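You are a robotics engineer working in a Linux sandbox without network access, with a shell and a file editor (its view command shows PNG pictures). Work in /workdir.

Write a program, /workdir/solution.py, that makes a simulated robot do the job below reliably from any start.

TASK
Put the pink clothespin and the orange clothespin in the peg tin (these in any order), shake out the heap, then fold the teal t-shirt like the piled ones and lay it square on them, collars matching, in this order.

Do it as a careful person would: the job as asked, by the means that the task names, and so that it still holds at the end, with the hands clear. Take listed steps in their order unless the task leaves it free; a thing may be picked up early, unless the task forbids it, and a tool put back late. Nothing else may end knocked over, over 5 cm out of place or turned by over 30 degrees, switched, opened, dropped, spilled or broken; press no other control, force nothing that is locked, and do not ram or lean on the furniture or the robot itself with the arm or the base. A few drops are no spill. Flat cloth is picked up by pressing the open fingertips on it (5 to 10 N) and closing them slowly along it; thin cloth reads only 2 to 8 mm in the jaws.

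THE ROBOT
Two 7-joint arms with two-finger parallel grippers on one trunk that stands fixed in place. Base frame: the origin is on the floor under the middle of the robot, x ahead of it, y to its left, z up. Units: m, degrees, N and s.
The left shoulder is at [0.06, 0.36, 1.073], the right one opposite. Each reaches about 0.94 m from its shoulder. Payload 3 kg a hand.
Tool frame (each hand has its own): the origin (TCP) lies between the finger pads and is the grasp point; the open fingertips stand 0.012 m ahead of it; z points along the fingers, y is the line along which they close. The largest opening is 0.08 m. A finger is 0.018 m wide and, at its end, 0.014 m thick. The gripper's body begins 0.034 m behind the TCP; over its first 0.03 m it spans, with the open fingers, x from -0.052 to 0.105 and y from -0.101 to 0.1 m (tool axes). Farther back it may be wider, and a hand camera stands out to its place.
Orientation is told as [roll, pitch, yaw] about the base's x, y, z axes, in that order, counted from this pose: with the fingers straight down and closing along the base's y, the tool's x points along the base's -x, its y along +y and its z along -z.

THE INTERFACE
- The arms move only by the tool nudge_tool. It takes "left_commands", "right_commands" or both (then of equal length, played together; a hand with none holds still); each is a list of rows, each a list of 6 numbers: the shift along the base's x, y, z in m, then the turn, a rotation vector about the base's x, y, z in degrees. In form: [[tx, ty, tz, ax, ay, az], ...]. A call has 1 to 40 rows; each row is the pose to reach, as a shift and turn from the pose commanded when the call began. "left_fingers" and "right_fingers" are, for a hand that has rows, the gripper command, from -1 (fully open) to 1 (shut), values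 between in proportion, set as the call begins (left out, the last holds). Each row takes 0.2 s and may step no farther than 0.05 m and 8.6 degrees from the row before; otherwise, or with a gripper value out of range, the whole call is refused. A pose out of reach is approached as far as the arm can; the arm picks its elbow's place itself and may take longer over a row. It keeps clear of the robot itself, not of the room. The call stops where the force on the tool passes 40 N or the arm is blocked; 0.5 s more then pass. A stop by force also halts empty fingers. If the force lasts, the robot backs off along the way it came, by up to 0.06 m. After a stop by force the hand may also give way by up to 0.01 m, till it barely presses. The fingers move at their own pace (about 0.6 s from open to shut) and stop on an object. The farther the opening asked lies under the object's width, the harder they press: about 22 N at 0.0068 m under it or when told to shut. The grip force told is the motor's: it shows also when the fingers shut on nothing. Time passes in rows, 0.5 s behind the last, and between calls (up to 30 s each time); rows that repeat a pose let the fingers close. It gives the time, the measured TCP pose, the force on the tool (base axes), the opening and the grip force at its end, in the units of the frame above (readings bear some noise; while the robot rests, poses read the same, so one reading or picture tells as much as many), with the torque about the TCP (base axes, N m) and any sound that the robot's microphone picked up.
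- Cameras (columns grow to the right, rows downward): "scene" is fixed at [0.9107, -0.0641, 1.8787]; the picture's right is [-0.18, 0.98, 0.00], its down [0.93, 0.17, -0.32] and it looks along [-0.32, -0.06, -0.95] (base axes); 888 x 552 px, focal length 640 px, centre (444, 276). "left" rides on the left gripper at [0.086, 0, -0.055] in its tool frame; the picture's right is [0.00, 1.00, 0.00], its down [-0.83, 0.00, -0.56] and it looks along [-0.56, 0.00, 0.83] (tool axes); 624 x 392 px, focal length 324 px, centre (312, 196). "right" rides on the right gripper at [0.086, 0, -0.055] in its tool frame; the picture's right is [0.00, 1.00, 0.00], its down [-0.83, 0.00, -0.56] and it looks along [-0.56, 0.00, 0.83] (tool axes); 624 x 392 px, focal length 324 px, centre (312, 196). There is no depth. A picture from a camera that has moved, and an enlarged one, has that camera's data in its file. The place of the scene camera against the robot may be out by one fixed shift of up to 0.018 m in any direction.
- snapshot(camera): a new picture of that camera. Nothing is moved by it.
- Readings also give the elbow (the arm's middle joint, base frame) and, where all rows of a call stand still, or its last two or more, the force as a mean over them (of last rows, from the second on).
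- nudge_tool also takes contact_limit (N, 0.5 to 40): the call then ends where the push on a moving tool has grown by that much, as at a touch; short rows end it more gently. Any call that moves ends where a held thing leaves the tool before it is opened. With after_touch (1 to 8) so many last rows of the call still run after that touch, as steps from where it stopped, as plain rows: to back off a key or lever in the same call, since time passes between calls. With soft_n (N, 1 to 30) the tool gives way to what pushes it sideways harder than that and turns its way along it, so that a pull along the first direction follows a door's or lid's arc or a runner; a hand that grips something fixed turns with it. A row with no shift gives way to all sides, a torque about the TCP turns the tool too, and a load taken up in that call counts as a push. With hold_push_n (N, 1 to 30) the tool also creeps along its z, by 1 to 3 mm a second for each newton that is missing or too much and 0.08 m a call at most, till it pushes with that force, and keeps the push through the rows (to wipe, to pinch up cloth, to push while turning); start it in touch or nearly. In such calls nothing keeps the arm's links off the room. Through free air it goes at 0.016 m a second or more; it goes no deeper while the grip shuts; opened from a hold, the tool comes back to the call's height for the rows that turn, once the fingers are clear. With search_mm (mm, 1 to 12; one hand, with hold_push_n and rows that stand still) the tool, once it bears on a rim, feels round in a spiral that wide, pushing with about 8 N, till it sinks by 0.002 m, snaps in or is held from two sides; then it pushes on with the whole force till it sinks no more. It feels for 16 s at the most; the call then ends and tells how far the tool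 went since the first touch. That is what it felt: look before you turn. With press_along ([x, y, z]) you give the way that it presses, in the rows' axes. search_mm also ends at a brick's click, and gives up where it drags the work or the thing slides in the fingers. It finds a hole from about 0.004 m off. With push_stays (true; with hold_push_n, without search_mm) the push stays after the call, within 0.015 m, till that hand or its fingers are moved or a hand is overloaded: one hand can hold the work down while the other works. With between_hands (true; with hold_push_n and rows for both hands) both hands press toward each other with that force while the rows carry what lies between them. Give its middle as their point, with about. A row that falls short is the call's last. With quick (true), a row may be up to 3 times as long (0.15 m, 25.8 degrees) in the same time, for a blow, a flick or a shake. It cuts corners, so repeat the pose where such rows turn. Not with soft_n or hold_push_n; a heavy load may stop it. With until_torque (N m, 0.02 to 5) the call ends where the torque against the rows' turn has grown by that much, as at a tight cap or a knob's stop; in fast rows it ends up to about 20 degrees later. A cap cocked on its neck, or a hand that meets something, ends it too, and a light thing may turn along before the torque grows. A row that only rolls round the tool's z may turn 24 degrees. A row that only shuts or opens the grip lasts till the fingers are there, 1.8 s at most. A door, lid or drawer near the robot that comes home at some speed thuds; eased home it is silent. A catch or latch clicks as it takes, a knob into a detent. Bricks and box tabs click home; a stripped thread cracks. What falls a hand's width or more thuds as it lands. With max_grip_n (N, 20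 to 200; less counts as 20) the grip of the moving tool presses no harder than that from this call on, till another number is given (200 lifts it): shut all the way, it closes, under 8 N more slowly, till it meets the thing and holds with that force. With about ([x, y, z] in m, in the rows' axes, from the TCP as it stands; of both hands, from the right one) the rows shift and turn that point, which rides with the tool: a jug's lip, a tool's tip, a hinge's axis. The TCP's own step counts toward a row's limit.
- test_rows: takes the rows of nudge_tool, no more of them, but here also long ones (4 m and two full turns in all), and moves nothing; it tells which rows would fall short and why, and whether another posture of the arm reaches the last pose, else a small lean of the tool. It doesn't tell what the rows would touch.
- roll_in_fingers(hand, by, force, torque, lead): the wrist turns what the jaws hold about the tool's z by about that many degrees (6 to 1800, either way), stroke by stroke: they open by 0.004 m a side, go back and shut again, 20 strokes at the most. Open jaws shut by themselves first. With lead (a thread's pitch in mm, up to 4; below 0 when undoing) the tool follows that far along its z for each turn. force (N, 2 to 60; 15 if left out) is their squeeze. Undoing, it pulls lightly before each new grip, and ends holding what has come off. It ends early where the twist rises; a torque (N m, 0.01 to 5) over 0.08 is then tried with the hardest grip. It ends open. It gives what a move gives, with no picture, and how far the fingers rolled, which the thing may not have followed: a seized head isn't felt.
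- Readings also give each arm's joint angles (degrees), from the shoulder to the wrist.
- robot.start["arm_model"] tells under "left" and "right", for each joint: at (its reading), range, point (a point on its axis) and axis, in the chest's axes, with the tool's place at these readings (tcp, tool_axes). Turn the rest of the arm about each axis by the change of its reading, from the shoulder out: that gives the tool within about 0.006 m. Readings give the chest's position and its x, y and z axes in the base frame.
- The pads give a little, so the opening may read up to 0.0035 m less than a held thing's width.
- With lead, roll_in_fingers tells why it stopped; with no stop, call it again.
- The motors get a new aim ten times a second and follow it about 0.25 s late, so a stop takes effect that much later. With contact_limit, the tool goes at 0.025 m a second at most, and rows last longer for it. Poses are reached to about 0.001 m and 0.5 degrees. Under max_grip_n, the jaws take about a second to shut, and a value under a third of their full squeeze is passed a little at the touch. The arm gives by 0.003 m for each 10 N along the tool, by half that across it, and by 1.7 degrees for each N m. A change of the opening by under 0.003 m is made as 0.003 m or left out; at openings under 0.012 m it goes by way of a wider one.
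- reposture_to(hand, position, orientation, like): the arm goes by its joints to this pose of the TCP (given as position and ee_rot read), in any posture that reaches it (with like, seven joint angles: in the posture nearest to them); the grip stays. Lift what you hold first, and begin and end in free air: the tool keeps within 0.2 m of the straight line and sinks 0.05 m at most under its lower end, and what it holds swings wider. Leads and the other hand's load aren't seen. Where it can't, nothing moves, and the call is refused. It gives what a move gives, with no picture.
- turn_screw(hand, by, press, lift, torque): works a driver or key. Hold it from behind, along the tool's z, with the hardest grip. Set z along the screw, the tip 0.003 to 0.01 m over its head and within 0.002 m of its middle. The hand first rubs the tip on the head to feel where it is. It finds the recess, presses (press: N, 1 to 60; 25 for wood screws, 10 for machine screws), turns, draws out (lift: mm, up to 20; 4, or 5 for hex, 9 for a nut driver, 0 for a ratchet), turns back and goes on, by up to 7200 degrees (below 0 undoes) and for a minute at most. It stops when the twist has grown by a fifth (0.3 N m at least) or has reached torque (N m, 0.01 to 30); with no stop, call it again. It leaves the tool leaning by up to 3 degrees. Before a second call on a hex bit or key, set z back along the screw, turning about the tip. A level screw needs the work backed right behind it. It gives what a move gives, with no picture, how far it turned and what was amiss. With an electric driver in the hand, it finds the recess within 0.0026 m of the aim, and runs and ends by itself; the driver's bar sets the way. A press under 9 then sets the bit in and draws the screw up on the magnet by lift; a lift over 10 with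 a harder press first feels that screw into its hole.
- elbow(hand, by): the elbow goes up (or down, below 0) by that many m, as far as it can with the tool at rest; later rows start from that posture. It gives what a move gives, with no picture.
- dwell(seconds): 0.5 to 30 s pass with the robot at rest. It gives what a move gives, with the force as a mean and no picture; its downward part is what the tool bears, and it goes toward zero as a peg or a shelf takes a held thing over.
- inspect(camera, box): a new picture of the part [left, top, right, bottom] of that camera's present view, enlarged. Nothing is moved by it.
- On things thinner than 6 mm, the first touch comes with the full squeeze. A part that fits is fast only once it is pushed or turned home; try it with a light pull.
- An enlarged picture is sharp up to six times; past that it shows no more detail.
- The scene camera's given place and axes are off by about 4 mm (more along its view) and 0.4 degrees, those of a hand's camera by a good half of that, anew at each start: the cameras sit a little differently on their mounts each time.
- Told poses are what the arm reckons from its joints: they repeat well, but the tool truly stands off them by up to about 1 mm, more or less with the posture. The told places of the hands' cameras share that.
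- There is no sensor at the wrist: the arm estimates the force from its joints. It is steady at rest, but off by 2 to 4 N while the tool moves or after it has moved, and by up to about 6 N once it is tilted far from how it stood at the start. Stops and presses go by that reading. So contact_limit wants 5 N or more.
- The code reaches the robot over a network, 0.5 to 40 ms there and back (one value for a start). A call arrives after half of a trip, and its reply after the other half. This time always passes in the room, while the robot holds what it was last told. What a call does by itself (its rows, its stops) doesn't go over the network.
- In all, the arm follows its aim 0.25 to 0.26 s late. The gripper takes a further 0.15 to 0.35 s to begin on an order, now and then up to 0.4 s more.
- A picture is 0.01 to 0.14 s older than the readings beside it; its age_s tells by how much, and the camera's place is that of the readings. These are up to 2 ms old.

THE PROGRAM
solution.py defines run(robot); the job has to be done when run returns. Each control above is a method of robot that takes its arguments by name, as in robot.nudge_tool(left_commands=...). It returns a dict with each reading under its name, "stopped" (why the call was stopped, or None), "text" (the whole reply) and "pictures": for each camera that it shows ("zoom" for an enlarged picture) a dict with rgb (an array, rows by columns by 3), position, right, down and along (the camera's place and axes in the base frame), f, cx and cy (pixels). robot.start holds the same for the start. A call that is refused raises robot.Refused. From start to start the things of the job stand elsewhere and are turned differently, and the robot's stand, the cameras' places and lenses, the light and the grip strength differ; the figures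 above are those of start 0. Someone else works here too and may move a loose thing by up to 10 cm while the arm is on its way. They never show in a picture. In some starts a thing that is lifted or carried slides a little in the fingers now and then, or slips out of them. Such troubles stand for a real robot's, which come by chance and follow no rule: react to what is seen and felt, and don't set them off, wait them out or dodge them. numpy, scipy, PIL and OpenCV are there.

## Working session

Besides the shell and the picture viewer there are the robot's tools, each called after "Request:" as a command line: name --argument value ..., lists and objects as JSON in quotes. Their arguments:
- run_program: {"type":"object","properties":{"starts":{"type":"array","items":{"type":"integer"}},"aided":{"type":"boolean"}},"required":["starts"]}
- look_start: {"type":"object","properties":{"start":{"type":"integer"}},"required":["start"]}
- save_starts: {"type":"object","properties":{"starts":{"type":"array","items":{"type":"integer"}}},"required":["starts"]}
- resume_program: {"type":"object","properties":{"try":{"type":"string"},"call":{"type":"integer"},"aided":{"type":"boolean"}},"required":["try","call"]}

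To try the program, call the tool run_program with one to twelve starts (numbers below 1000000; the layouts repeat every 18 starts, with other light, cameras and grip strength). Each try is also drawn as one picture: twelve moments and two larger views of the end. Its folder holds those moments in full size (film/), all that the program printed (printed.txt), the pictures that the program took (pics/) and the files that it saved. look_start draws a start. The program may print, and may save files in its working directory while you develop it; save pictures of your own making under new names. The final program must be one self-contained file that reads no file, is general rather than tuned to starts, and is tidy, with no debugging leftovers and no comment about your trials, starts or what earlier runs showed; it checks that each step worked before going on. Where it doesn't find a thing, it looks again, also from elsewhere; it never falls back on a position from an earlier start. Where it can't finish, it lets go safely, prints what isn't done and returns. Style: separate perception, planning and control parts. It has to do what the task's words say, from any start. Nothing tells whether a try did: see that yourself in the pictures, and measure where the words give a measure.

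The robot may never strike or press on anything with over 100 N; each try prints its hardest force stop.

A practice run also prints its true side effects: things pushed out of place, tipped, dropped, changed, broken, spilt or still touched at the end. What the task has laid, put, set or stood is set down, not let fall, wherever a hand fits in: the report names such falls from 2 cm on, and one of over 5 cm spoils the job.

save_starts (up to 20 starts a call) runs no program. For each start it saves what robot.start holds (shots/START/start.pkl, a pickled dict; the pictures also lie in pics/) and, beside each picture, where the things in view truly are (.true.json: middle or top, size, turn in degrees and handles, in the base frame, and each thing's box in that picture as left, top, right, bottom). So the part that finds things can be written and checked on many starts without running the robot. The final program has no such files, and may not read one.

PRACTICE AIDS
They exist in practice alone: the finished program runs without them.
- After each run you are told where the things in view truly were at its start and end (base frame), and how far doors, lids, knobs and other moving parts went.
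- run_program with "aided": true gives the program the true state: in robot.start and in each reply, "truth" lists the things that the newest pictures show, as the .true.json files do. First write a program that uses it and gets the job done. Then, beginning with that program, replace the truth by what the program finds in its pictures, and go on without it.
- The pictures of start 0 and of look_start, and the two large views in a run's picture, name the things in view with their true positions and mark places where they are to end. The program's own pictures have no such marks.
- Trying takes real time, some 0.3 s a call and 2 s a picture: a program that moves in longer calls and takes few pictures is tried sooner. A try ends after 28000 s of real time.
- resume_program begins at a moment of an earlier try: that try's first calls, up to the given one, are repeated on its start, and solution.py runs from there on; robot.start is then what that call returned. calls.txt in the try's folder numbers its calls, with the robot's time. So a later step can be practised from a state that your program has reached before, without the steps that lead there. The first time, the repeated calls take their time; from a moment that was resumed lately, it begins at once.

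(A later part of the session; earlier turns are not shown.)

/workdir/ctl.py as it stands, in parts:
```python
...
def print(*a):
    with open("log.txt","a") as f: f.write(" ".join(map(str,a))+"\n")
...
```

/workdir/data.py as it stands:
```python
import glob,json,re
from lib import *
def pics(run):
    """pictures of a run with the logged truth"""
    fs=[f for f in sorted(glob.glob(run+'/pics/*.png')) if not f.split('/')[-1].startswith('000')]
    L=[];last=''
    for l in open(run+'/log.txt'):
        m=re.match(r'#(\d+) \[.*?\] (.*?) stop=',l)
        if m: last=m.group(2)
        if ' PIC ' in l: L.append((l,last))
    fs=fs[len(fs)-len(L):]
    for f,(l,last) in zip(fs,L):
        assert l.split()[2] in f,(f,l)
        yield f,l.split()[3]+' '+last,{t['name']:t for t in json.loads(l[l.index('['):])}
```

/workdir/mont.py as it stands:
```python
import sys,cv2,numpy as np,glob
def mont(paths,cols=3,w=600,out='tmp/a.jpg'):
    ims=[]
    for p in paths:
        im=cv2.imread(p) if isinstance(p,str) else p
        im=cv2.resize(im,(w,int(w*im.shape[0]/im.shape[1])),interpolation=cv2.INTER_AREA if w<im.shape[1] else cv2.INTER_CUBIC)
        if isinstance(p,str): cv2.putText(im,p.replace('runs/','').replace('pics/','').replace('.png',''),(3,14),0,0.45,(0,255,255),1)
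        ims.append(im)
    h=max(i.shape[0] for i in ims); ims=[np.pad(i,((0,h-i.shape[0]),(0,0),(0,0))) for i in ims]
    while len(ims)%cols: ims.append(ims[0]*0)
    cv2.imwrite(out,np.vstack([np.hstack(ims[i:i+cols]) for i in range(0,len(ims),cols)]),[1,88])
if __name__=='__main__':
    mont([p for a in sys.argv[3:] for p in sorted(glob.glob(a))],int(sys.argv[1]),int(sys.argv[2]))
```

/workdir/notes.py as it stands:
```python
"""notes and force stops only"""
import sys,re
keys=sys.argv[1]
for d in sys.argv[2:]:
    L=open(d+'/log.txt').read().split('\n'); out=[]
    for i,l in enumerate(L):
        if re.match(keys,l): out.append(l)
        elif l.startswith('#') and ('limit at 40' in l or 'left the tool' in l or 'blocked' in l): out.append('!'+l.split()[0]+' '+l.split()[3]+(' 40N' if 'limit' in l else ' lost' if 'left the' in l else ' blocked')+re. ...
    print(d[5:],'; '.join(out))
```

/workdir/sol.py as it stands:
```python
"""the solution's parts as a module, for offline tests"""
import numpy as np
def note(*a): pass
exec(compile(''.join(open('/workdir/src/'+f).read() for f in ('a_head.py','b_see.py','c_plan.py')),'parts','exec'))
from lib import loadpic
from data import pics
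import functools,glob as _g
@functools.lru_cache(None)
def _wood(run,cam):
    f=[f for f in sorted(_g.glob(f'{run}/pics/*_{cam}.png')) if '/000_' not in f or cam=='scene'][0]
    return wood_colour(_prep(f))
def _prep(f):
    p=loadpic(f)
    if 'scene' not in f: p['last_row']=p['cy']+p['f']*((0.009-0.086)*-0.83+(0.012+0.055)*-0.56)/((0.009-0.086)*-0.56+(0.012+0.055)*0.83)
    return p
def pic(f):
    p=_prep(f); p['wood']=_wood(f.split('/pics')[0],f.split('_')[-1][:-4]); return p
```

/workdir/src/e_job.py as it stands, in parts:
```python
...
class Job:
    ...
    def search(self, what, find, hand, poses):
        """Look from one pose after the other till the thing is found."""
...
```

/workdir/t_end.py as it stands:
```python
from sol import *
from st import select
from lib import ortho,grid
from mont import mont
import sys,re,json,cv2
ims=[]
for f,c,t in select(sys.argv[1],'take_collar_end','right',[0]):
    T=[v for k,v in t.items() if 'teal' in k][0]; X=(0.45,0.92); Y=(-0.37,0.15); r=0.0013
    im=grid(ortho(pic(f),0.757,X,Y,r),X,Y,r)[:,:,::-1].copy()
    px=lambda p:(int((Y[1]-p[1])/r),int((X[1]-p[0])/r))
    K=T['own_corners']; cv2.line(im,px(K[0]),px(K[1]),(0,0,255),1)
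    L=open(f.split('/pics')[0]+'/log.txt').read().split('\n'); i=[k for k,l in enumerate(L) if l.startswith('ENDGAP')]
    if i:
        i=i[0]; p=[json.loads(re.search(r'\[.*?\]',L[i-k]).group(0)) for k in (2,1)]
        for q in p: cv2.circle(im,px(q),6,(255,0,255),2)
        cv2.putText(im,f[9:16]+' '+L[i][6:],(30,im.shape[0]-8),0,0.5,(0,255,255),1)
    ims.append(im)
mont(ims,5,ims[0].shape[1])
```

```bash
cd /workdir; python notes.py 'WIDTH|ENDGAP|SPAN|STRETCH' runs/025_*; python fin.py '025_*' 'look_from.*lay_on_pile' right 0 0.001 5; cp tmp/a.jpg tmp/a1.jpg; python t_end.py '025_*'; python t_tab.py '025_*'
```

```text
025_start0 !#56 pick_pin:741 40Nr; !#139 pinch:822 40Nr; STRETCH 0.767; STRETCH 0.5925; WIDTH 0.4384; SPAN 0.3394; STRETCH 0.3799; ENDGAP 0.0051 0.3321 -0.1414; SPAN 0.2369; STRETCH 0.2528
025_start1 
025_start13 STRETCH 0.7216; STRETCH 0.5793; WIDTH 0.4484; SPAN 0.3395; STRETCH 0.3787; ENDGAP 0.0038 0.3218 -0.1519; SPAN 0.2368; STRETCH 0.273
025_start14 STRETCH 0.7499; STRETCH 0.5695; WIDTH 0.4404; SPAN 0.3398; STRETCH 0.3794; ENDGAP 0.0046 0.3251 -0.1229; SPAN 0.2557; STRETCH 0.2735
025_start17 STRETCH 0.7269; STRETCH 0.5756; WIDTH 0.4404; SPAN 0.3401; STRETCH 0.379; ENDGAP 0.0032 0.336 -0.128; SPAN 0.2533; STRETCH 0.2888
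025_start2 STRETCH 0.7494; STRETCH 0.5746; WIDTH 0.4268; SPAN 0.3392; STRETCH 0.3783; ENDGAP 0.0042 0.3089 -0.1435; SPAN 0.256; STRETCH 0.2774
025_start3 STRETCH 0.7085; STRETCH 0.5805; WIDTH 0.4288; SPAN 0.3381; STRETCH 0.3778; ENDGAP 0.0034 0.3249 -0.1541; !#159 lay_on_pile:981 40Nr
025_start4 !#147 pinch:822 40Nr; STRETCH 0.7384; STRETCH 0.6018; WIDTH 0.4304; SPAN 0.34; STRETCH 0.3788; ENDGAP 0.0038 0.3392 -0.1612; SPAN 0.2362; STRETCH 0.2625
025_start5 STRETCH 0.7241; STRETCH 0.5909; WIDTH 0.454; SPAN 0.3412; STRETCH 0.3809; ENDGAP 0.0069 0.3223 -0.1325; SPAN 0.2364; STRETCH 0.2568
025_start7 !#106 pinch:822 40Nr; STRETCH 0.7662; STRETCH 0.5703; WIDTH 0.4424; SPAN 0.3367; STRETCH 0.3762; ENDGAP 0.0055 0.3217 -0.1732; SPAN 0.2584; STRETCH 0.2835
025_start8 !#47 pass_pin_over:774 lostr; STRETCH 0.725; STRETCH 0.5819; WIDTH 0.4364; SPAN 0.3393; STRETCH 0.3771; ENDGAP 0.0036 0.3246 -0.151; SPAN 0.2565; STRETCH 0.2774
025_start9 STRETCH 0.7371; STRETCH 0.5535; WIDTH 0.4288; SPAN 0.3398; STRETCH 0.3798; ENDGAP 0.0039 0.3309 -0.1421; SPAN 0.2358; STRETCH 0.2694; !#190 slide_pile:795 40Nr
start0   flat neck  345 sh  211  164 hem  298  292 | laid neck  341 sh  233  218 hem  270  242 | drawn neck  307 sh  200  225 hem  244  221 y   74 -253
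start2   flat neck  338 sh  207  181 hem  310  305 | laid neck  324 sh  206  249 hem  309  262 | drawn neck  280 sh  163  210 hem  269  232 y   47 -254
start3   flat neck  340 sh  214  190 hem  320  308 | laid neck  340 sh  248  217 hem  302  269 | drawn neck  298 sh  201  206 hem  258  239 y   72 -277
start4   flat neck  342 sh  235  173 hem  287  293 | laid neck  341 sh  238  243 hem  256  251 | drawn neck  310 sh  215  207 hem  234  242 y   54 -288
start5   flat neck  339 sh  194  183 hem  307  296 | laid neck  334 sh  207  261 hem  296  256 | drawn neck  296 sh  171  240 hem  266  232 y   43 -270
start7   flat neck  340 sh  219  179 hem  292  271 | laid neck  338 sh  253  254 hem  284  268 | drawn neck  295 sh  212  217 hem  252  235 y   69 -273
start8   flat neck  339 sh  213  185 hem  295  308 | laid neck  332 sh  222  260 hem  279  272 | drawn neck  297 sh  188  239 hem  247  241 y   56 -277
start9   flat neck  341 sh  210  184 hem  309  280 | laid neck  341 sh  195  238 hem  268  237 | drawn neck  305 sh  174  228 hem  256  216 y   63 -281
start13  flat neck  336 sh  213  195 hem  314  304 | laid neck  339 sh  238  264 hem  305  256 | drawn neck  295 sh  194  242 hem  264  237 y   61 -259
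start14  flat neck  341 sh  207  160 hem  322  303 | laid neck  328 sh  198  228 hem  275  260 | drawn neck  298 sh  161  223 hem  268  234 y   49 -280
start17  flat neck  345 sh  218  171 hem  310  305 | laid neck  378 sh  215  278 hem  282  254 | drawn neck  343 sh  179  249 hem  247  245 y   74 -291
```

View /workdir/tmp/a1.jpg

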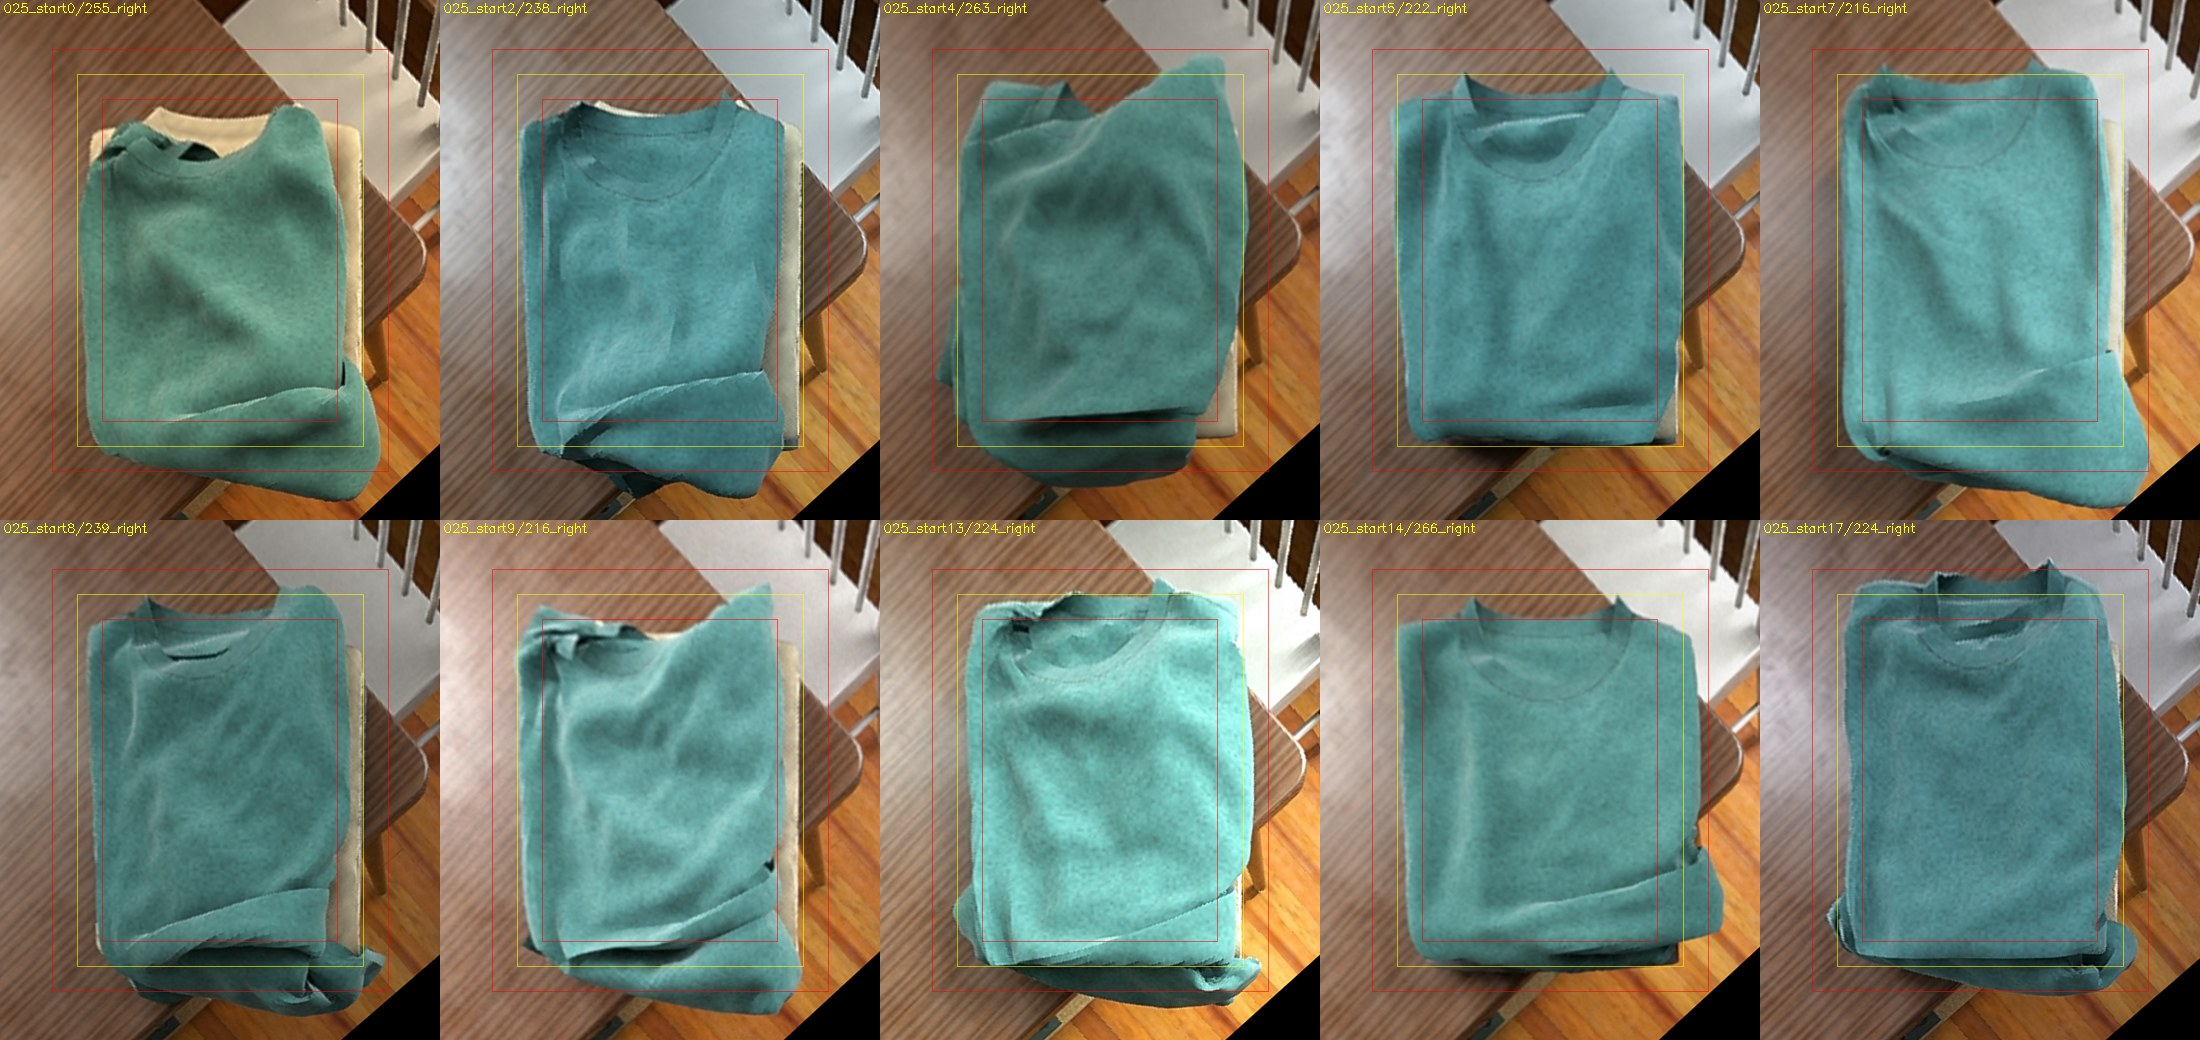

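View /workdir/tmp/a.jpg

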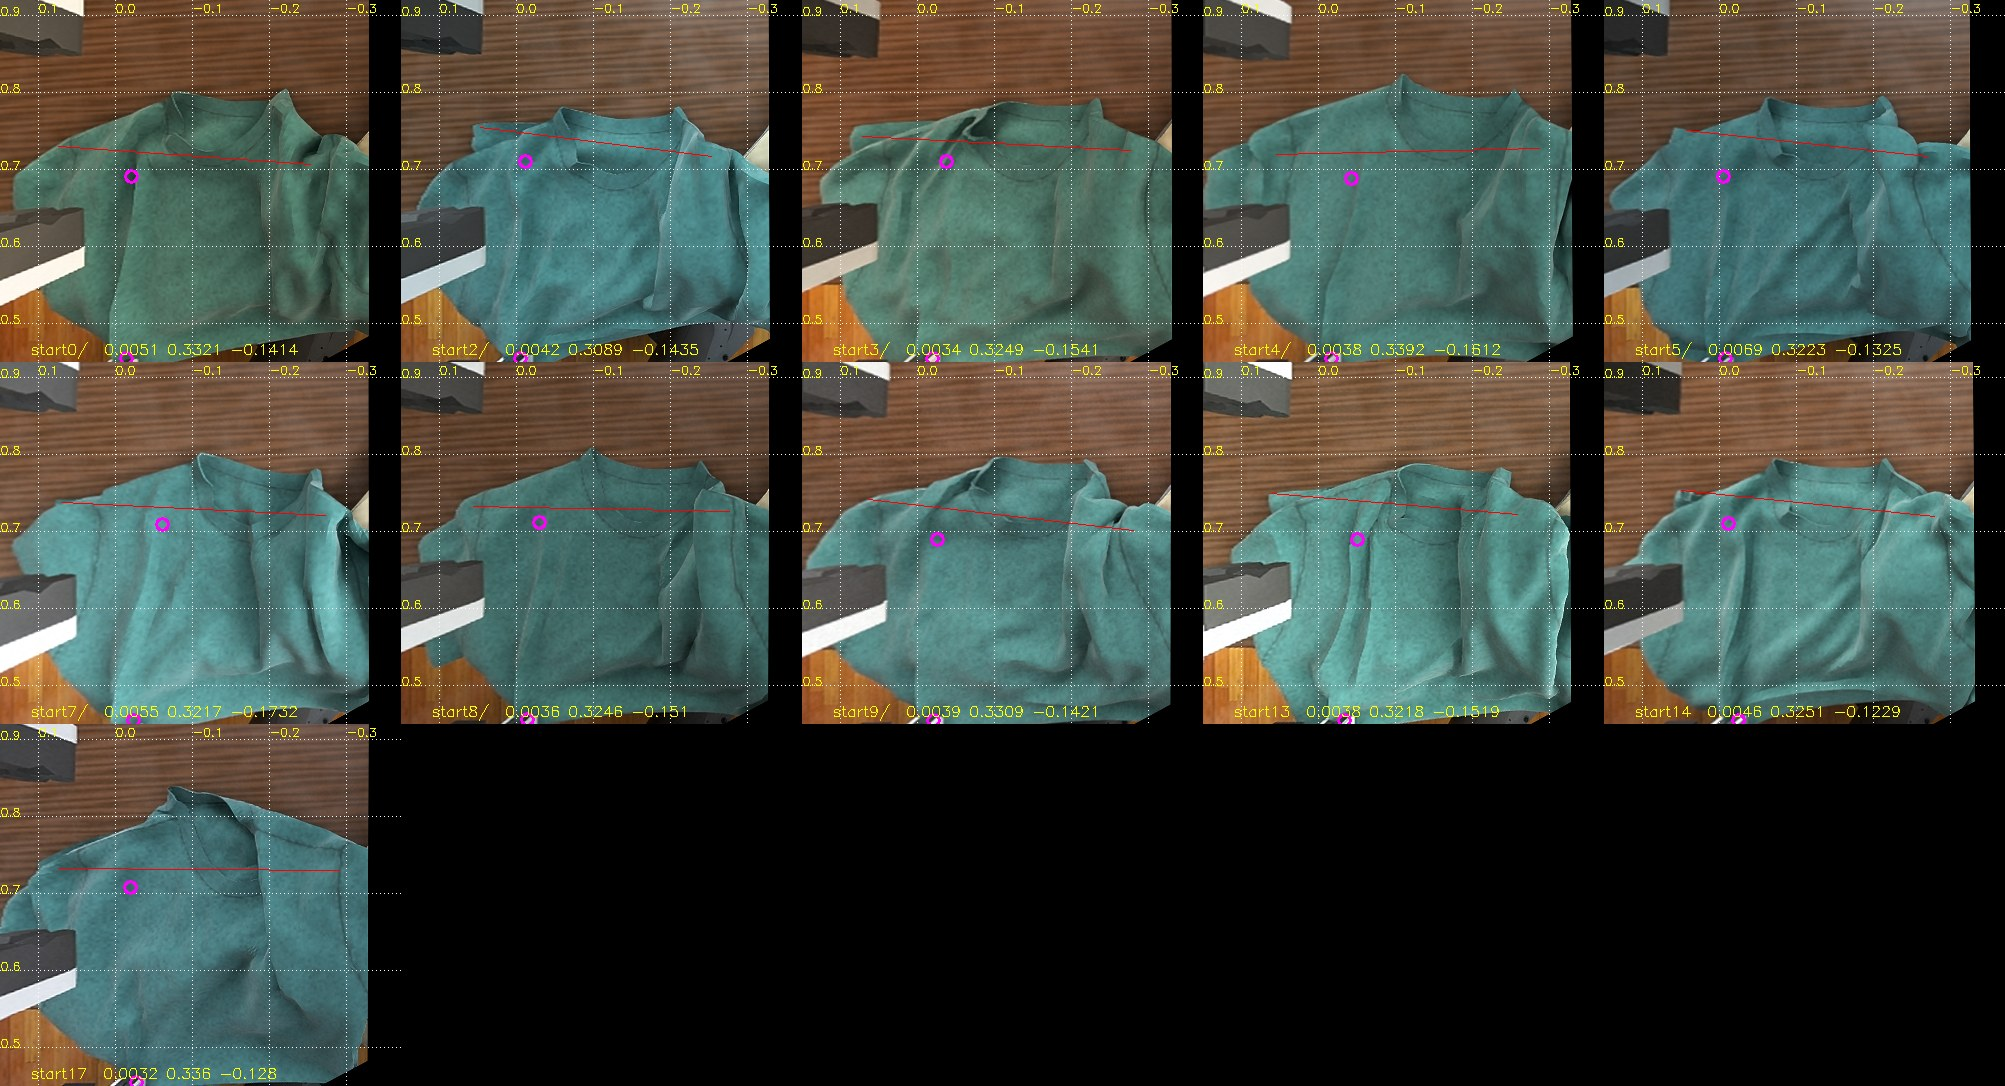

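```bash
cd /workdir && cat > t_gap.py <<'E'
import sys,re,json,glob,numpy as np
from data import pics
for run in sorted(glob.glob('runs/'+sys.argv[1]),key=lambda r:int(re.findall(r'\d+',r)[-1])):
    L=open(run+'/log.txt').read().split('\n'); out=[]
    for i,l in enumerate(L):
        m=re.match(r'#(\d+) .*?\] pinch:(\d+) (\w+):',l)
        if m and i>3 and 'press' in [x for x in L[:i] if x.startswith('#')][-1]:
            for k,h in ((1,'l'),(2,'r')):
                g=float(re.search(r'gap ([\d.]+)',L[i+k]).group(1)); g0=float(re.search(r'gap ([\d.]+)',L[i+k-3]).group(1))
                if g0-g>0.005:
                    a=[json.loads(x) for x in re.findall(r'\[.*?\]',L[i+k])]; b=[json.loads(x) for x in re.findall(r'\[.*?\]',L[i+k-3])]
                    out.append(f"{m.group(3)[5:]}{h} {g*1000:.1f}"+(f" (z {b[0][2]*1000-750:.1f}>{a[0][2]*1000-750:.1f} F {b[2][2]:.0f}>{a[2][2]:.0f} p{a[1][1]:.0f} r{a[1][0]:.0f})" if 'collar' in m.group(3) else ''))
    hem=[]
    for f,c,t in pics(run):
        if c.startswith('lay_on_pile') and 'teal t-shirt' in t and t['teal t-shirt']['top_z']>1.1: hem.append(round(t['teal t-shirt']['own_corners'][0][2]-0.789,2))
    print(run[9:],'; '.join(out),'| hem z',hem)
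E
python t_gap.py '025_*'; python t_gap.py '021_*'; head -5 exp_fold.py exp_t.py exp_swing.py src/x1.py | cut -c1-200
```

```text
start0 lobel 4.2; tailr 4.8; shoulderl 2.9; waistl 2.9; waistr 5.1; fold_endl 3.5; collar_endr 5.1 (z 17.2>17.1 F 8>8 p0 r-0) | hem z []
start1  | hem z []
start2 lobel 4.6; tailr 3.8; shoulderl 3.8; waistl 3.4; waistr 3.4; fold_endl 3.8; collar_endr 4.2 (z 17.1>17.0 F 7>8 p0 r-0) | hem z []
start3 lobel 4.2; tailr 7.6; shoulderl 3.4; waistl 2.7; waistr 3.4; fold_endl 3.4; collar_endr 3.4 (z 16.6>16.6 F 8>7 p0 r0) | hem z []
start4 lobel 4.9; tailr 5.3; shoulderl 2.7; waistl 3.8; waistr 4.2; fold_endl 2.7; collar_endr 3.8 (z 16.8>16.8 F 8>8 p0 r0) | hem z []
start5 lobel 8.4; tailr 8.7; shoulderl 3.0; waistl 2.7; waistr 3.9; fold_endl 4.2; collar_endr 6.9 (z 16.7>17.2 F 6>8 p0 r0) | hem z []
start7 lobel 4.7; tailr 23.8; shoulderl 4.0; waistl 2.2; waistr 3.7; fold_endl 6.5; collar_endr 5.5 (z 17.6>17.6 F 8>8 p0 r0) | hem z []
start8 lobel 6.6; tailr 4.3; shoulderl 3.7; waistl 3.6; waistr 4.3; fold_endl 2.7; collar_endr 3.6 (z 16.6>16.4 F 8>8 p0 r-0) | hem z []
start9 lobel 4.5; tailr 5.9; shoulderl 4.2; waistl 2.8; waistr 3.9; fold_endl 3.9; collar_endr 3.9 (z 16.7>16.4 F 8>7 p0 r0) | hem z []
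start13 lobel 7.6; tailr 5.9; shoulderl 3.8; waistl 2.5; waistr 3.8; fold_endl 3.0; collar_endr 3.8 (z 16.9>16.8 F 10>9 p0 r-0) | hem z []
start14 lobel 6.2; tailr 4.3; shoulderl 3.0; waistl 2.7; waistr 3.2; fold_endl 3.8; collar_endr 4.6 (z 16.8>17.1 F 7>9 p0 r-0) | hem z []
start17 lobel 4.3; tailr 3.7; shoulderl 3.0; waistl 2.7; waistr 2.7; fold_endl 3.5; collar_endr 3.2 (z 18.0>17.9 F 8>8 p0 r-0) | hem z []
start0 lobel 7.4; tailr 25.9 | hem z []
start1 lobel 4.2; tailr 24.3 | hem z []
start2 lobel 4.9; tailr 6.5; shoulderl 3.4; waistl 2.3; waistr 7.2; fold_endl 2.7; collar_endr 5.7 (z 16.8>16.9 F 8>8 p0 r-0) | hem z []
start3 lobel 4.2; tailr 4.9; shoulderl 3.8; waistl 2.7; waistr 6.5; fold_endl 2.7; collar_endr 4.9 (z 16.9>17.2 F 9>8 p0 r-0) | hem z []
start4 lobel 4.9; tailr 4.6; shoulderl 2.3; waistl 2.7; waistr 7.2; fold_endl 4.6; collar_endr 4.9 (z 18.1>17.2 F 4>8 p0 r0) | hem z []
start5 lobel 6.0; tailr 5.1; shoulderl 3.6; waistl 2.7; waistr 8.7; fold_endl 3.6; collar_endr 3.9 (z 17.8>17.6 F 5>8 p9 r0) | hem z []
start7 lobel 7.7; tailr 4.5; shoulderl 3.0; waistl 7.5; waistr 5.0; fold_endl 2.2; collar_endr 6.7 (z 17.0>17.4 F 7>7 p-0 r0) | hem z []
start8 lobel 7.1; tailr 4.8; shoulderl 3.7; waistl 1.9; waistr 3.6; fold_endl 2.4; collar_endr 4.6 (z 17.0>16.4 F 6>8 p-3 r0) | hem z []
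start9 lobel 8.4; tailr 4.2; shoulderl 3.9; waistl 3.4; waistr 3.4; fold_endl 3.9; collar_endr 2.8 (z 18.3>17.3 F 8>8 p-0 r-0) | hem z []
start13 lobel 6.1; tailr 5.8; shoulderl 3.8; waistl 2.0; waistr 3.1; fold_endl 3.7; collar_endr 3.8 (z 16.5>17.2 F 7>10 p-0 r-0) | hem z []
start14 lobel 6.2; tailr 7.6; shoulderl 3.8; waistl 8.1; waistr 3.5; fold_endl 3.5; collar_endr 2.2 (z 16.8>16.5 F 4>7 p-3 r0) | hem z []
start17 lobel 6.5; tailr 7.5; shoulderl 2.5; waistl 2.7; waistr 7.0; fold_endl 3.5; collar_endr 4.0 (z 16.9>16.5 F 4>8 p-0 r0) | hem z []
==> exp_fold.py <==
def pin2(c,P,R,gap=0.03):
    c.path({h:[(np.array(P[h])+[0,0,0.10],R[h]),(np.array(P[h])+[0,0,0.03],R[h])] for h in P},fingers={h:fing(gap) for h in P},tag='above')
    assert not c.last['stopped']
    for h in P: c.move(h,np.array(P[h])+[0,0,0.006],contact_limit=6,tag='touch')
    c.path({h:[(None,None)] for h in P},fingers={h:1 for h in P},tag='close')

==> exp_t.py <==
def run(robot):
    c=Ctl(robot)
    def rep():
        r=robot.snapshot(camera='scene')
        print('   PILE',[(t['name'],t['centre'],t['yaw']) for t in r['truth'] if 'folded' in t['name']])

==> exp_swing.py <==
def pin2(c,P,R,gap=0.03,seq=False):
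    W={h:[(np.array(P[h])+[0,0,0.10],R[h]),(np.array(P[h])+[0,0,0.032],R[h])] for h in P}
    if seq:
        for h in P: c.path({h:W[h]},fingers={h:fing(gap)},tag='above')
    else: c.path(W,fingers={h:fing(gap) for h in P},tag='above')

==> src/x1.py <==
def side_poses(pile, out, z=TABLE+0.011+FINGERTIP):
    th=pile.angle
    return {LEFT:(at(pile.point(-0.150,0.143+0.016+out),z),tool(th-23,20)),
            RIGHT:(at(pile.point(-0.125,-0.143-0.007-out),z),tool(th+90,15))}
def shift_pile(arms,a,b,mode):
```

```bash
cd /workdir && grep -A12 ENDGAP runs/025_start3/log.txt | cut -c1-220 | head -8; grep -B3 -A10 ENDGAP runs/025_start5/log.txt | cut -c1-170; python notes.py 'SLID|PILE' runs/025_start{1,5,9,14}; python st.py '025_*' 'look_from.*lay_on_pile' right raw 0,0,624,300 440 5 1
```

```text
ENDGAP 0.0034 0.3249 -0.1541
#159 [272.0s rt2816] lay_on_pile:981 run:1020 stop=stopped in row 16 (right hand): the force on the tool passed its limit at 40 N (the readings are from after the stop); the commanded pose is now the measured one
     l [0.5649, -0.1756, 1.2876] [-6.7, -25.6, -30.8] F [0.1, -0.7, -0.7] gap 0.003 q [52.4, 19.3, -7.3, 69.7, 2.6, 64.6, 13.2]
     r [0.7793, -0.3047, 1.2862] [-13.0, 16.1, 146.7] F [0.3, 0.5, -2.5] gap 0.0034 q [-23.1, 24.6, 39.2, 64.8, -17.3, 75.0, -136.4]
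Traceback (most recent call last):
  File "solution.py", line 1060, in run
    try: _run(spy)
         ~~~~^^^^^
#164 [273.2s rt2805] pinch:822 take_collar_end:973 stop=None
     l [0.4538, -0.0085, 0.7733] [0.0, -0.1, -0.4] F [-1.1, 0.4, -0.7] gap 0.003 q [45.1, 30.2, -1.8, 127.7, 2.2, 22.0, 41.2]
     r [0.6902, -0.0048, 0.7672] [0.1, 0.2, -179.7] F [0.4, -0.6, 7.6] gap 0.0069 q [6.4, 60.5, 30.7, 78.7, -35.4, 50.4, -133.3]
ENDGAP 0.0069 0.3223 -0.1325
#165 [277.9s rt2943] lay_on_pile:981 run:1020 stop=None
     l [0.6071, -0.2282, 1.285] [-5.7, -39.2, -37.7] F [-1.0, 1.2, 1.8] gap 0.0024 q [44.2, 27.2, 4.3, 64.4, -3.2, 48.9, 8.9]
     r [0.7874, -0.383, 1.2851] [-14.0, 16.8, 137.5] F [1.9, 0.0, -0.6] gap 0.0051 q [-24.9, 24.0, 32.9, 64.6, -15.3, 73.1, -134.7]
SPAN 0.2364
#166 [279.2s rt2974] stretch:837 lay_on_pile:985 stop=stopped in row 1 (right hand): the force on the tool changed by as much as was asked; the commanded pose now lies on
     l [0.5992, -0.2222, 1.2854] [-5.7, -39.3, -37.6] F [2.0, -0.6, 0.7] gap 0.0024 q [44.0, 24.5, 4.4, 68.6, -3.2, 47.4, 9.1]
     r [0.7949, -0.3885, 1.2857] [-14.0, 16.7, 137.6] F [-0.6, 2.3, -0.2] gap 0.0051 q [-23.9, 26.4, 32.5, 61.0, -16.1, 74.6, -135.2]
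STRETCH 0.2568
#167 [280.6s rt3006] lay_on_pile:990 run:1020 stop=None
     l [0.5544, -0.2926, 1.2883] [-23.2, -38.4, -18.2] F [1.2, 0.4, 1.0] gap 0.0024 q [50.1, 28.9, 4.0, 63.6, -2.8, 43.7, 27.7]
025_start1 SLID [-0.155, 11.0] None 0.7726 0.7708; PILE [0.6697, -0.4157] -33.2317; SLID [-0.125, 11.0] None 0.7741 0.7683; PILE [0.6479, -0.4169] -39.9079; SLID [-0.16, 12.0] None 0.7754 0.7703; PILE [0.6606, -0.4264] -39.1737; SLID [-0.16, 12.0] None 0.775 0.77; PILE [0.6615, -0.4302] -39.8056; SLID [-0.16, 12.0] None 0.7744 0.7702; PILE [0.6639, -0.4313] -39.4725
025_start5 SLID [-0.155, 11.0] None 0.7731 0.7699; PILE [0.6594, -0.4174] -36.5014; SLID [-0.16, 12.0] None 0.7737 0.7689; PILE [0.6637, -0.4334] -40.0794; SLID [-0.155, 11.0] None 0.7694 0.7709; PILE [0.7606, -0.4023] 6.1155
025_start9 SLID [-0.125, 11.0] None 0.7724 0.7701; PILE [0.664, -0.426] -38.6598; SLID [-0.16, 12.0] None 0.7732 0.7703; PILE [0.6667, -0.4344] -39.9079; SLID [-0.16, 12.0] None 0.7741 0.7695; PILE [0.6668, -0.4366] -41.5891; !#190 slide_pile:795 40Nr; SLID [-0.16, 11.0] row 12 (right  0.7707 0.7751; PILE [0.6985, -0.4113] -10.8855; SLID [-0.125, 11.0] None 0.771 0.7704; PILE [0.738, -0.3849] 3.294
025_start14 SLID [-0.16, 11.0] None 0.7729 0.7696; PILE [0.6706, -0.4194] -33.6901; SLID [-0.13, 11.0] None 0.7734 0.7694; PILE [0.6546, -0.4208] -40.2364; SLID [-0.16, 12.0] None 0.7746 0.77; PILE [0.6649, -0.4377] -42.1376; SLID [-0.16, 11.0] None 0.772 0.7706; PILE [0.7645, -0.4088] 8.7462
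```

View /workdir/tmp/a.jpg

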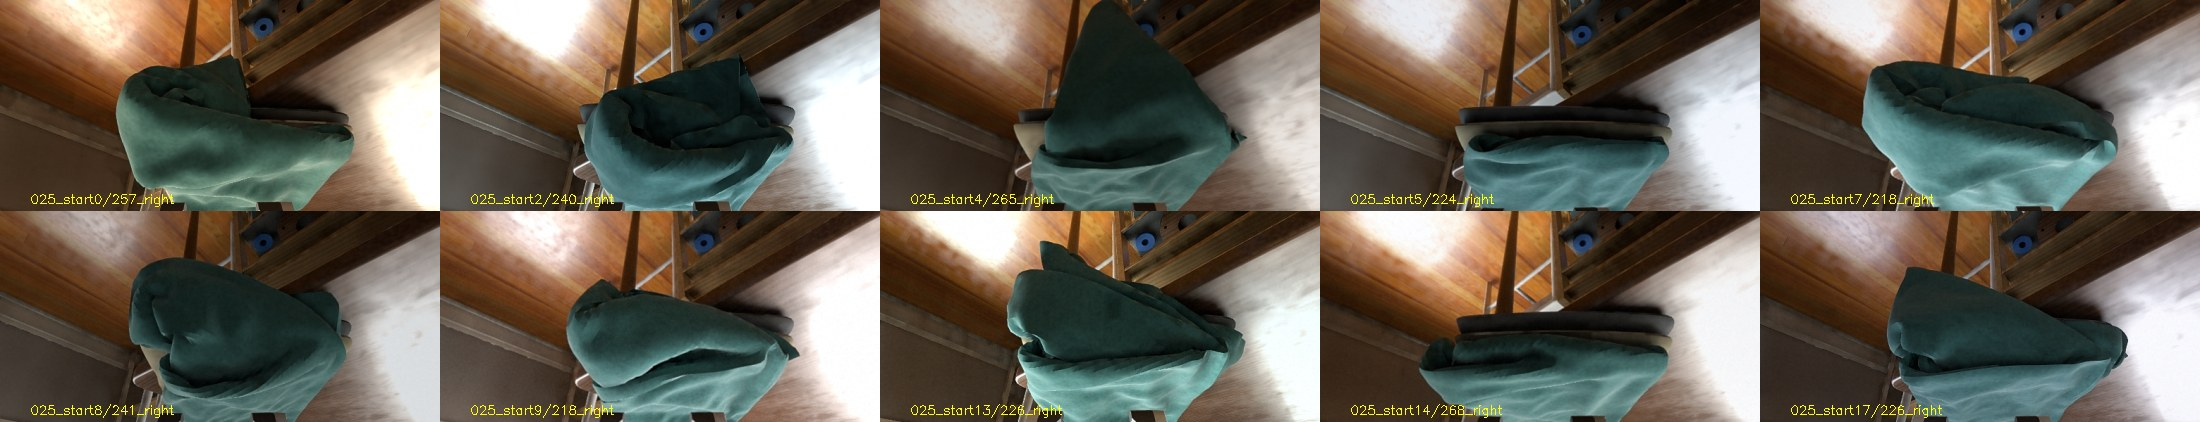

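```bash
cd /workdir && wc -l src/*.py && cat src/a_head.py src/c_plan.py
```

```text
   84 src/a_head.py
  293 src/b_see.py
  133 src/c_plan.py
  110 src/d_control.py
   33 src/dbg.py
  402 src/e_job.py
    6 src/var.py
   66 src/x1.py
   18 src/x2.py
 1145 total
"""Put two clothespins in the peg tin, shake out a t-shirt, fold it and lay it on the pile.

Lengths are in metres, angles in degrees, and places in the robot's base frame.
"""
from dataclasses import dataclass

import cv2
import numpy as np
from scipy import ndimage, optimize, stats
from scipy.spatial.transform import Rotation

LEFT, RIGHT = "left", "right"
HANDS = (LEFT, RIGHT)
SHOULDER = {LEFT: np.array([0.06, 0.36]), RIGHT: np.array([0.06, -0.36])}
TABLE = 0.75                # height of the table top
PILE_TOP = TABLE + 0.039
PILE_LENGTH, PILE_WIDTH = 0.372, 0.286
TIN_RIM = TABLE + 0.035
FINGERTIP = 0.012           # the fingertips stand this far ahead of the tool's origin


class Trouble(Exception):
    """A step did not turn out as it should."""


# ---------------------------------------------------------------------------------------------
# Geometry
# ---------------------------------------------------------------------------------------------

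FINGERS_DOWN = np.diag([-1.0, 1.0, -1.0])


def heading(angle):
    """Unit vector in the table's plane."""
    return np.array([np.cos(np.radians(angle)), np.sin(np.radians(angle))])


def bearing(vector):
    return float(np.degrees(np.arctan2(vector[1], vector[0])))


def nearest_turn(angle, wanted, period=360.0):
    """The angle, moved by whole periods to lie nearest to the wanted one."""
    return wanted + (angle - wanted + period / 2) % period - period / 2


def at(xy, z):
    return np.array([xy[0], xy[1], z], float)


def tool(yaw=0.0, lean=0.0, towards=None):
    """Fingers down and turned by yaw, their tips then swung by lean towards a bearing."""
    x, y = heading(yaw if towards is None else towards)
    swing = Rotation.from_rotvec(lean * np.array([y, -x, 0.0]), degrees=True)
    return (swing * Rotation.from_euler("z", yaw, degrees=True)).as_matrix() @ FINGERS_DOWN


@dataclass
class Place:
    """A point of the table's plane with a direction: ahead along it, and left across it."""
    centre: np.ndarray
    angle: float

    def point(self, ahead, left=0.0):
        return (self.centre + np.multiply.outer(ahead, heading(self.angle))
                + np.multiply.outer(left, heading(self.angle + 90)))

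    def local(self, points):
        offset = np.asarray(points) - self.centre
        return np.stack([offset @ heading(self.angle), offset @ heading(self.angle + 90)], -1)


@dataclass
class Box(Place):
    """A rectangle about a place, its length running ahead."""
    length: float
    width: float

    def step_to(self, point):
        """The shortest step from the rectangle to a point beside it."""
        half = np.array([self.length, self.width]) / 2
        return point - self.point(*np.clip(self.local(point), -half, half))




# ---------------------------------------------------------------------------------------------
# Planning
# ---------------------------------------------------------------------------------------------

SHOULDER_HEIGHT, WRIST_REACH = 1.073, 0.715
TURNED_PILE = Place(np.array([0.658, -0.44]), -45.0)    # where both hands reach along the pile's side
TURNING_SPOT = Place(TURNED_PILE.point(-0.046), -45.0)  # nearer, so that the pile can be clasped for a turn
COLLAR_HALF = 0.336                                     # from the neck to the fold across the waist
SIDE_FOLD = 0.128                                       # from the middle of the shirt to the folds along it
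NEAR_POSTURE, FAR_POSTURE = [35, 20, 0, 115, -15, 35, 45], [-3, 55, 30, 65, -35, 45, -150]


def reaches(hand, position, rotation, spare=0.004):
    """Whether the wrist of this pose lies within the stretch of the arm."""
    along = rotation[:, 2]
    flange = position - 0.207 * along - at(SHOULDER[hand], SHOULDER_HEIGHT)
    aside = flange - along * (flange @ along)
    return np.linalg.norm(flange - 0.088 * aside / np.linalg.norm(aside)) <= WRIST_REACH - spare


def radius(hand, point):
    return float(np.linalg.norm(np.asarray(point)[:2] - SHOULDER[hand]))


def leaning(hand, position, yaw, lean):
    """A pose whose fingers lean away from the shoulder."""
    return np.asarray(position, float), tool(yaw, lean, bearing(np.asarray(position)[:2] - SHOULDER[hand]))


def reaching(hand, position, yaw, least=0, spare=0.026):
    """A pose that leans no more than it takes to reach the position."""
    poses = [leaning(hand, position, yaw, lean) for lean in range(least, 76, 2)]
    return next((pose for pose in poses if reaches(hand, *pose, spare)), poses[-1])


def swinging(hand, position, yaw):
    """A pose that leaves the elbow bent, so that the arm can pass through it fast."""
    lean = 50 + 100 * (radius(hand, position) - 0.7) + 100 * max(position[2] - 1.45, -0.35)
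    return leaning(hand, position, yaw, float(np.clip(lean, 15, 85)))


def pinching(hand, spot, yaw, least=0):
    """The rotation that sets both fingertips level on a spot."""
    outwards = np.sign(heading(yaw) @ (spot[:2] - SHOULDER[hand]))
    for lean in range(least, 41, 3):
        rotation = tool(yaw, outwards * lean)
        if reaches(hand, spot - FINGERTIP * rotation[:, 2], rotation, 0.009 if lean < 24 else 0.004):
            return rotation
    raise Trouble("the cloth lies out of reach")


def ground(point, pile, margin=0.025):
    """The height of what lies under a point: the table, or the pile."""
    return PILE_TOP if np.linalg.norm(pile.step_to(point)) <= margin else TABLE


def relay_spot(heap, tin):
    """A free spot of the table that both hands reach."""
    room = np.minimum(-signed_distance(heap), np.linalg.norm(GRID - tin.centre, axis=-1) - 0.08)
    reached = np.all([np.linalg.norm(GRID - SHOULDER[hand], axis=-1) < 0.76 for hand in HANDS], 0)
    room[~reached | (GRID[..., 0] < TABLE_FROM[0] + 0.055) | (GRID[..., 1] < -0.16)] = -1
    return GRID[np.unravel_index(room.argmax(), room.shape)]


def tin_berth(tin, taken):
    """Where to lay a pin across the tin, away from those that lie in it."""
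    berths = [tin.point(side * 0.021) for side in (1, -1)]
    berth = max(berths, key=lambda spot: min((np.linalg.norm(spot - other) for other in taken), default=0))
    return Place(berth, nearest_turn(tin.angle + 90, 0, 180))


def pile_clasp(pile, ahead, lean, clearance, above=0.0):
    """Poses that set the fingertips against the pile's long sides, the left ones shut and the right ones spread."""
    height, side = TABLE + 0.02 + above, PILE_WIDTH / 2 + 0.007 + clearance
    slant = 5 * heading(pile.angle - 90) + lean * heading(pile.angle)
    return {LEFT: (at(pile.point(ahead, side), height), tool(pile.angle - 90, np.linalg.norm(slant), bearing(slant))),
            RIGHT: (at(pile.point(-0.11, -side), height), tool(pile.angle + 90, 6))}


def clasp_in_reach(start, goal):
    """Where along the pile, and with what lean, the left hand can clasp it and still reach in both places."""
    choices = ([(ahead, 11) for ahead in np.arange(-0.10, -0.157, -0.005)] + [(-0.16, lean) for lean in range(11, 21)]
               + [(-0.168, 20)])
    return next((choice for choice in choices
                 if all(reaches(LEFT, *pile_clasp(pile, *choice, 0.0)[LEFT]) for pile in (start, goal))), choices[-1])


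def pile_slide(start, goal, held):
    """The ways of the hands that slide the pile from one place to another."""
    pivot, ways = (-0.15, 0.16), {hand: [] for hand in held}
    for share in np.linspace(0, 1, 6 + int(abs(goal.angle - start.angle) / 4.5)):
        pile = Place(np.zeros(2), start.angle + share * (goal.angle - start.angle))
        pile.centre = (1 - share) * start.point(*pivot) + share * goal.point(*pivot) - pile.point(*pivot)
        turn = Rotation.from_euler("z", pile.angle - start.angle, degrees=True).as_matrix()
        for hand, (position, rotation) in held.items():
            ways[hand].append((at(pile.point(*start.local(position[:2])), position[2]), turn @ rotation))
    return ways


def both(stages):
    """Stages, each with a pose for both hands, as the ways of the hands."""
    return {hand: [stage[hand] for stage in stages] for hand in HANDS}


def side_hold(x, z, left, right, rise=0.0):
    """Both hands abreast, with a side of the shirt stretched between them."""
    return {LEFT: swinging(LEFT, (x, left, z), -90), RIGHT: swinging(RIGHT, (x, right, z + rise), 90)}


FLING = [(0.53, 1.36), (0.67, 1.36), (0.80, 1.36), (0.84, 1.33), (0.82, 1.20), (0.78, 1.07), (0.74, 0.95)]


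def waist_line(neck, hem):
    """The line along which the shirt is folded across, so that its hem ends just short of its shoulders."""
    axis = float(np.median([neck.angle, hem.angle + 2, 88]))
    return Place(neck.centre - COLLAR_HALF * heading(axis), axis - 90)


def line_hold(line, z, span, yaws, rise=0.0):
    """The left hand at the start of a line and the right one a span ahead, their yaws counted from it."""
    return {LEFT: reaching(LEFT, at(line.centre, z), line.angle + yaws[LEFT], 18),
            RIGHT: reaching(RIGHT, at(line.point(span), z + rise), line.angle + yaws[RIGHT], 12)}


def to_and_fro(pile, span, shifts):
    """The lines and heights of the hands that lay the hanging shirt on the pile with both its sides folded under."""
    way = [([max(landing - shift, -0.155) for shift in shifts], height)
           for landing, height in ((0.157, 0.50), (0.09, 0.43), (0.021, 0.36), (-0.06, 0.305))]
    way += [([left, left], height) for left, height in ((-0.145, 0.28), (0.093, 0.05), (0.118, 0.032))]
    return [(Place(pile.point(-0.174, fold), pile.angle + np.degrees(np.arcsin((collar - fold) / span))), PILE_TOP + height)
            for (fold, collar), height in way]
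```

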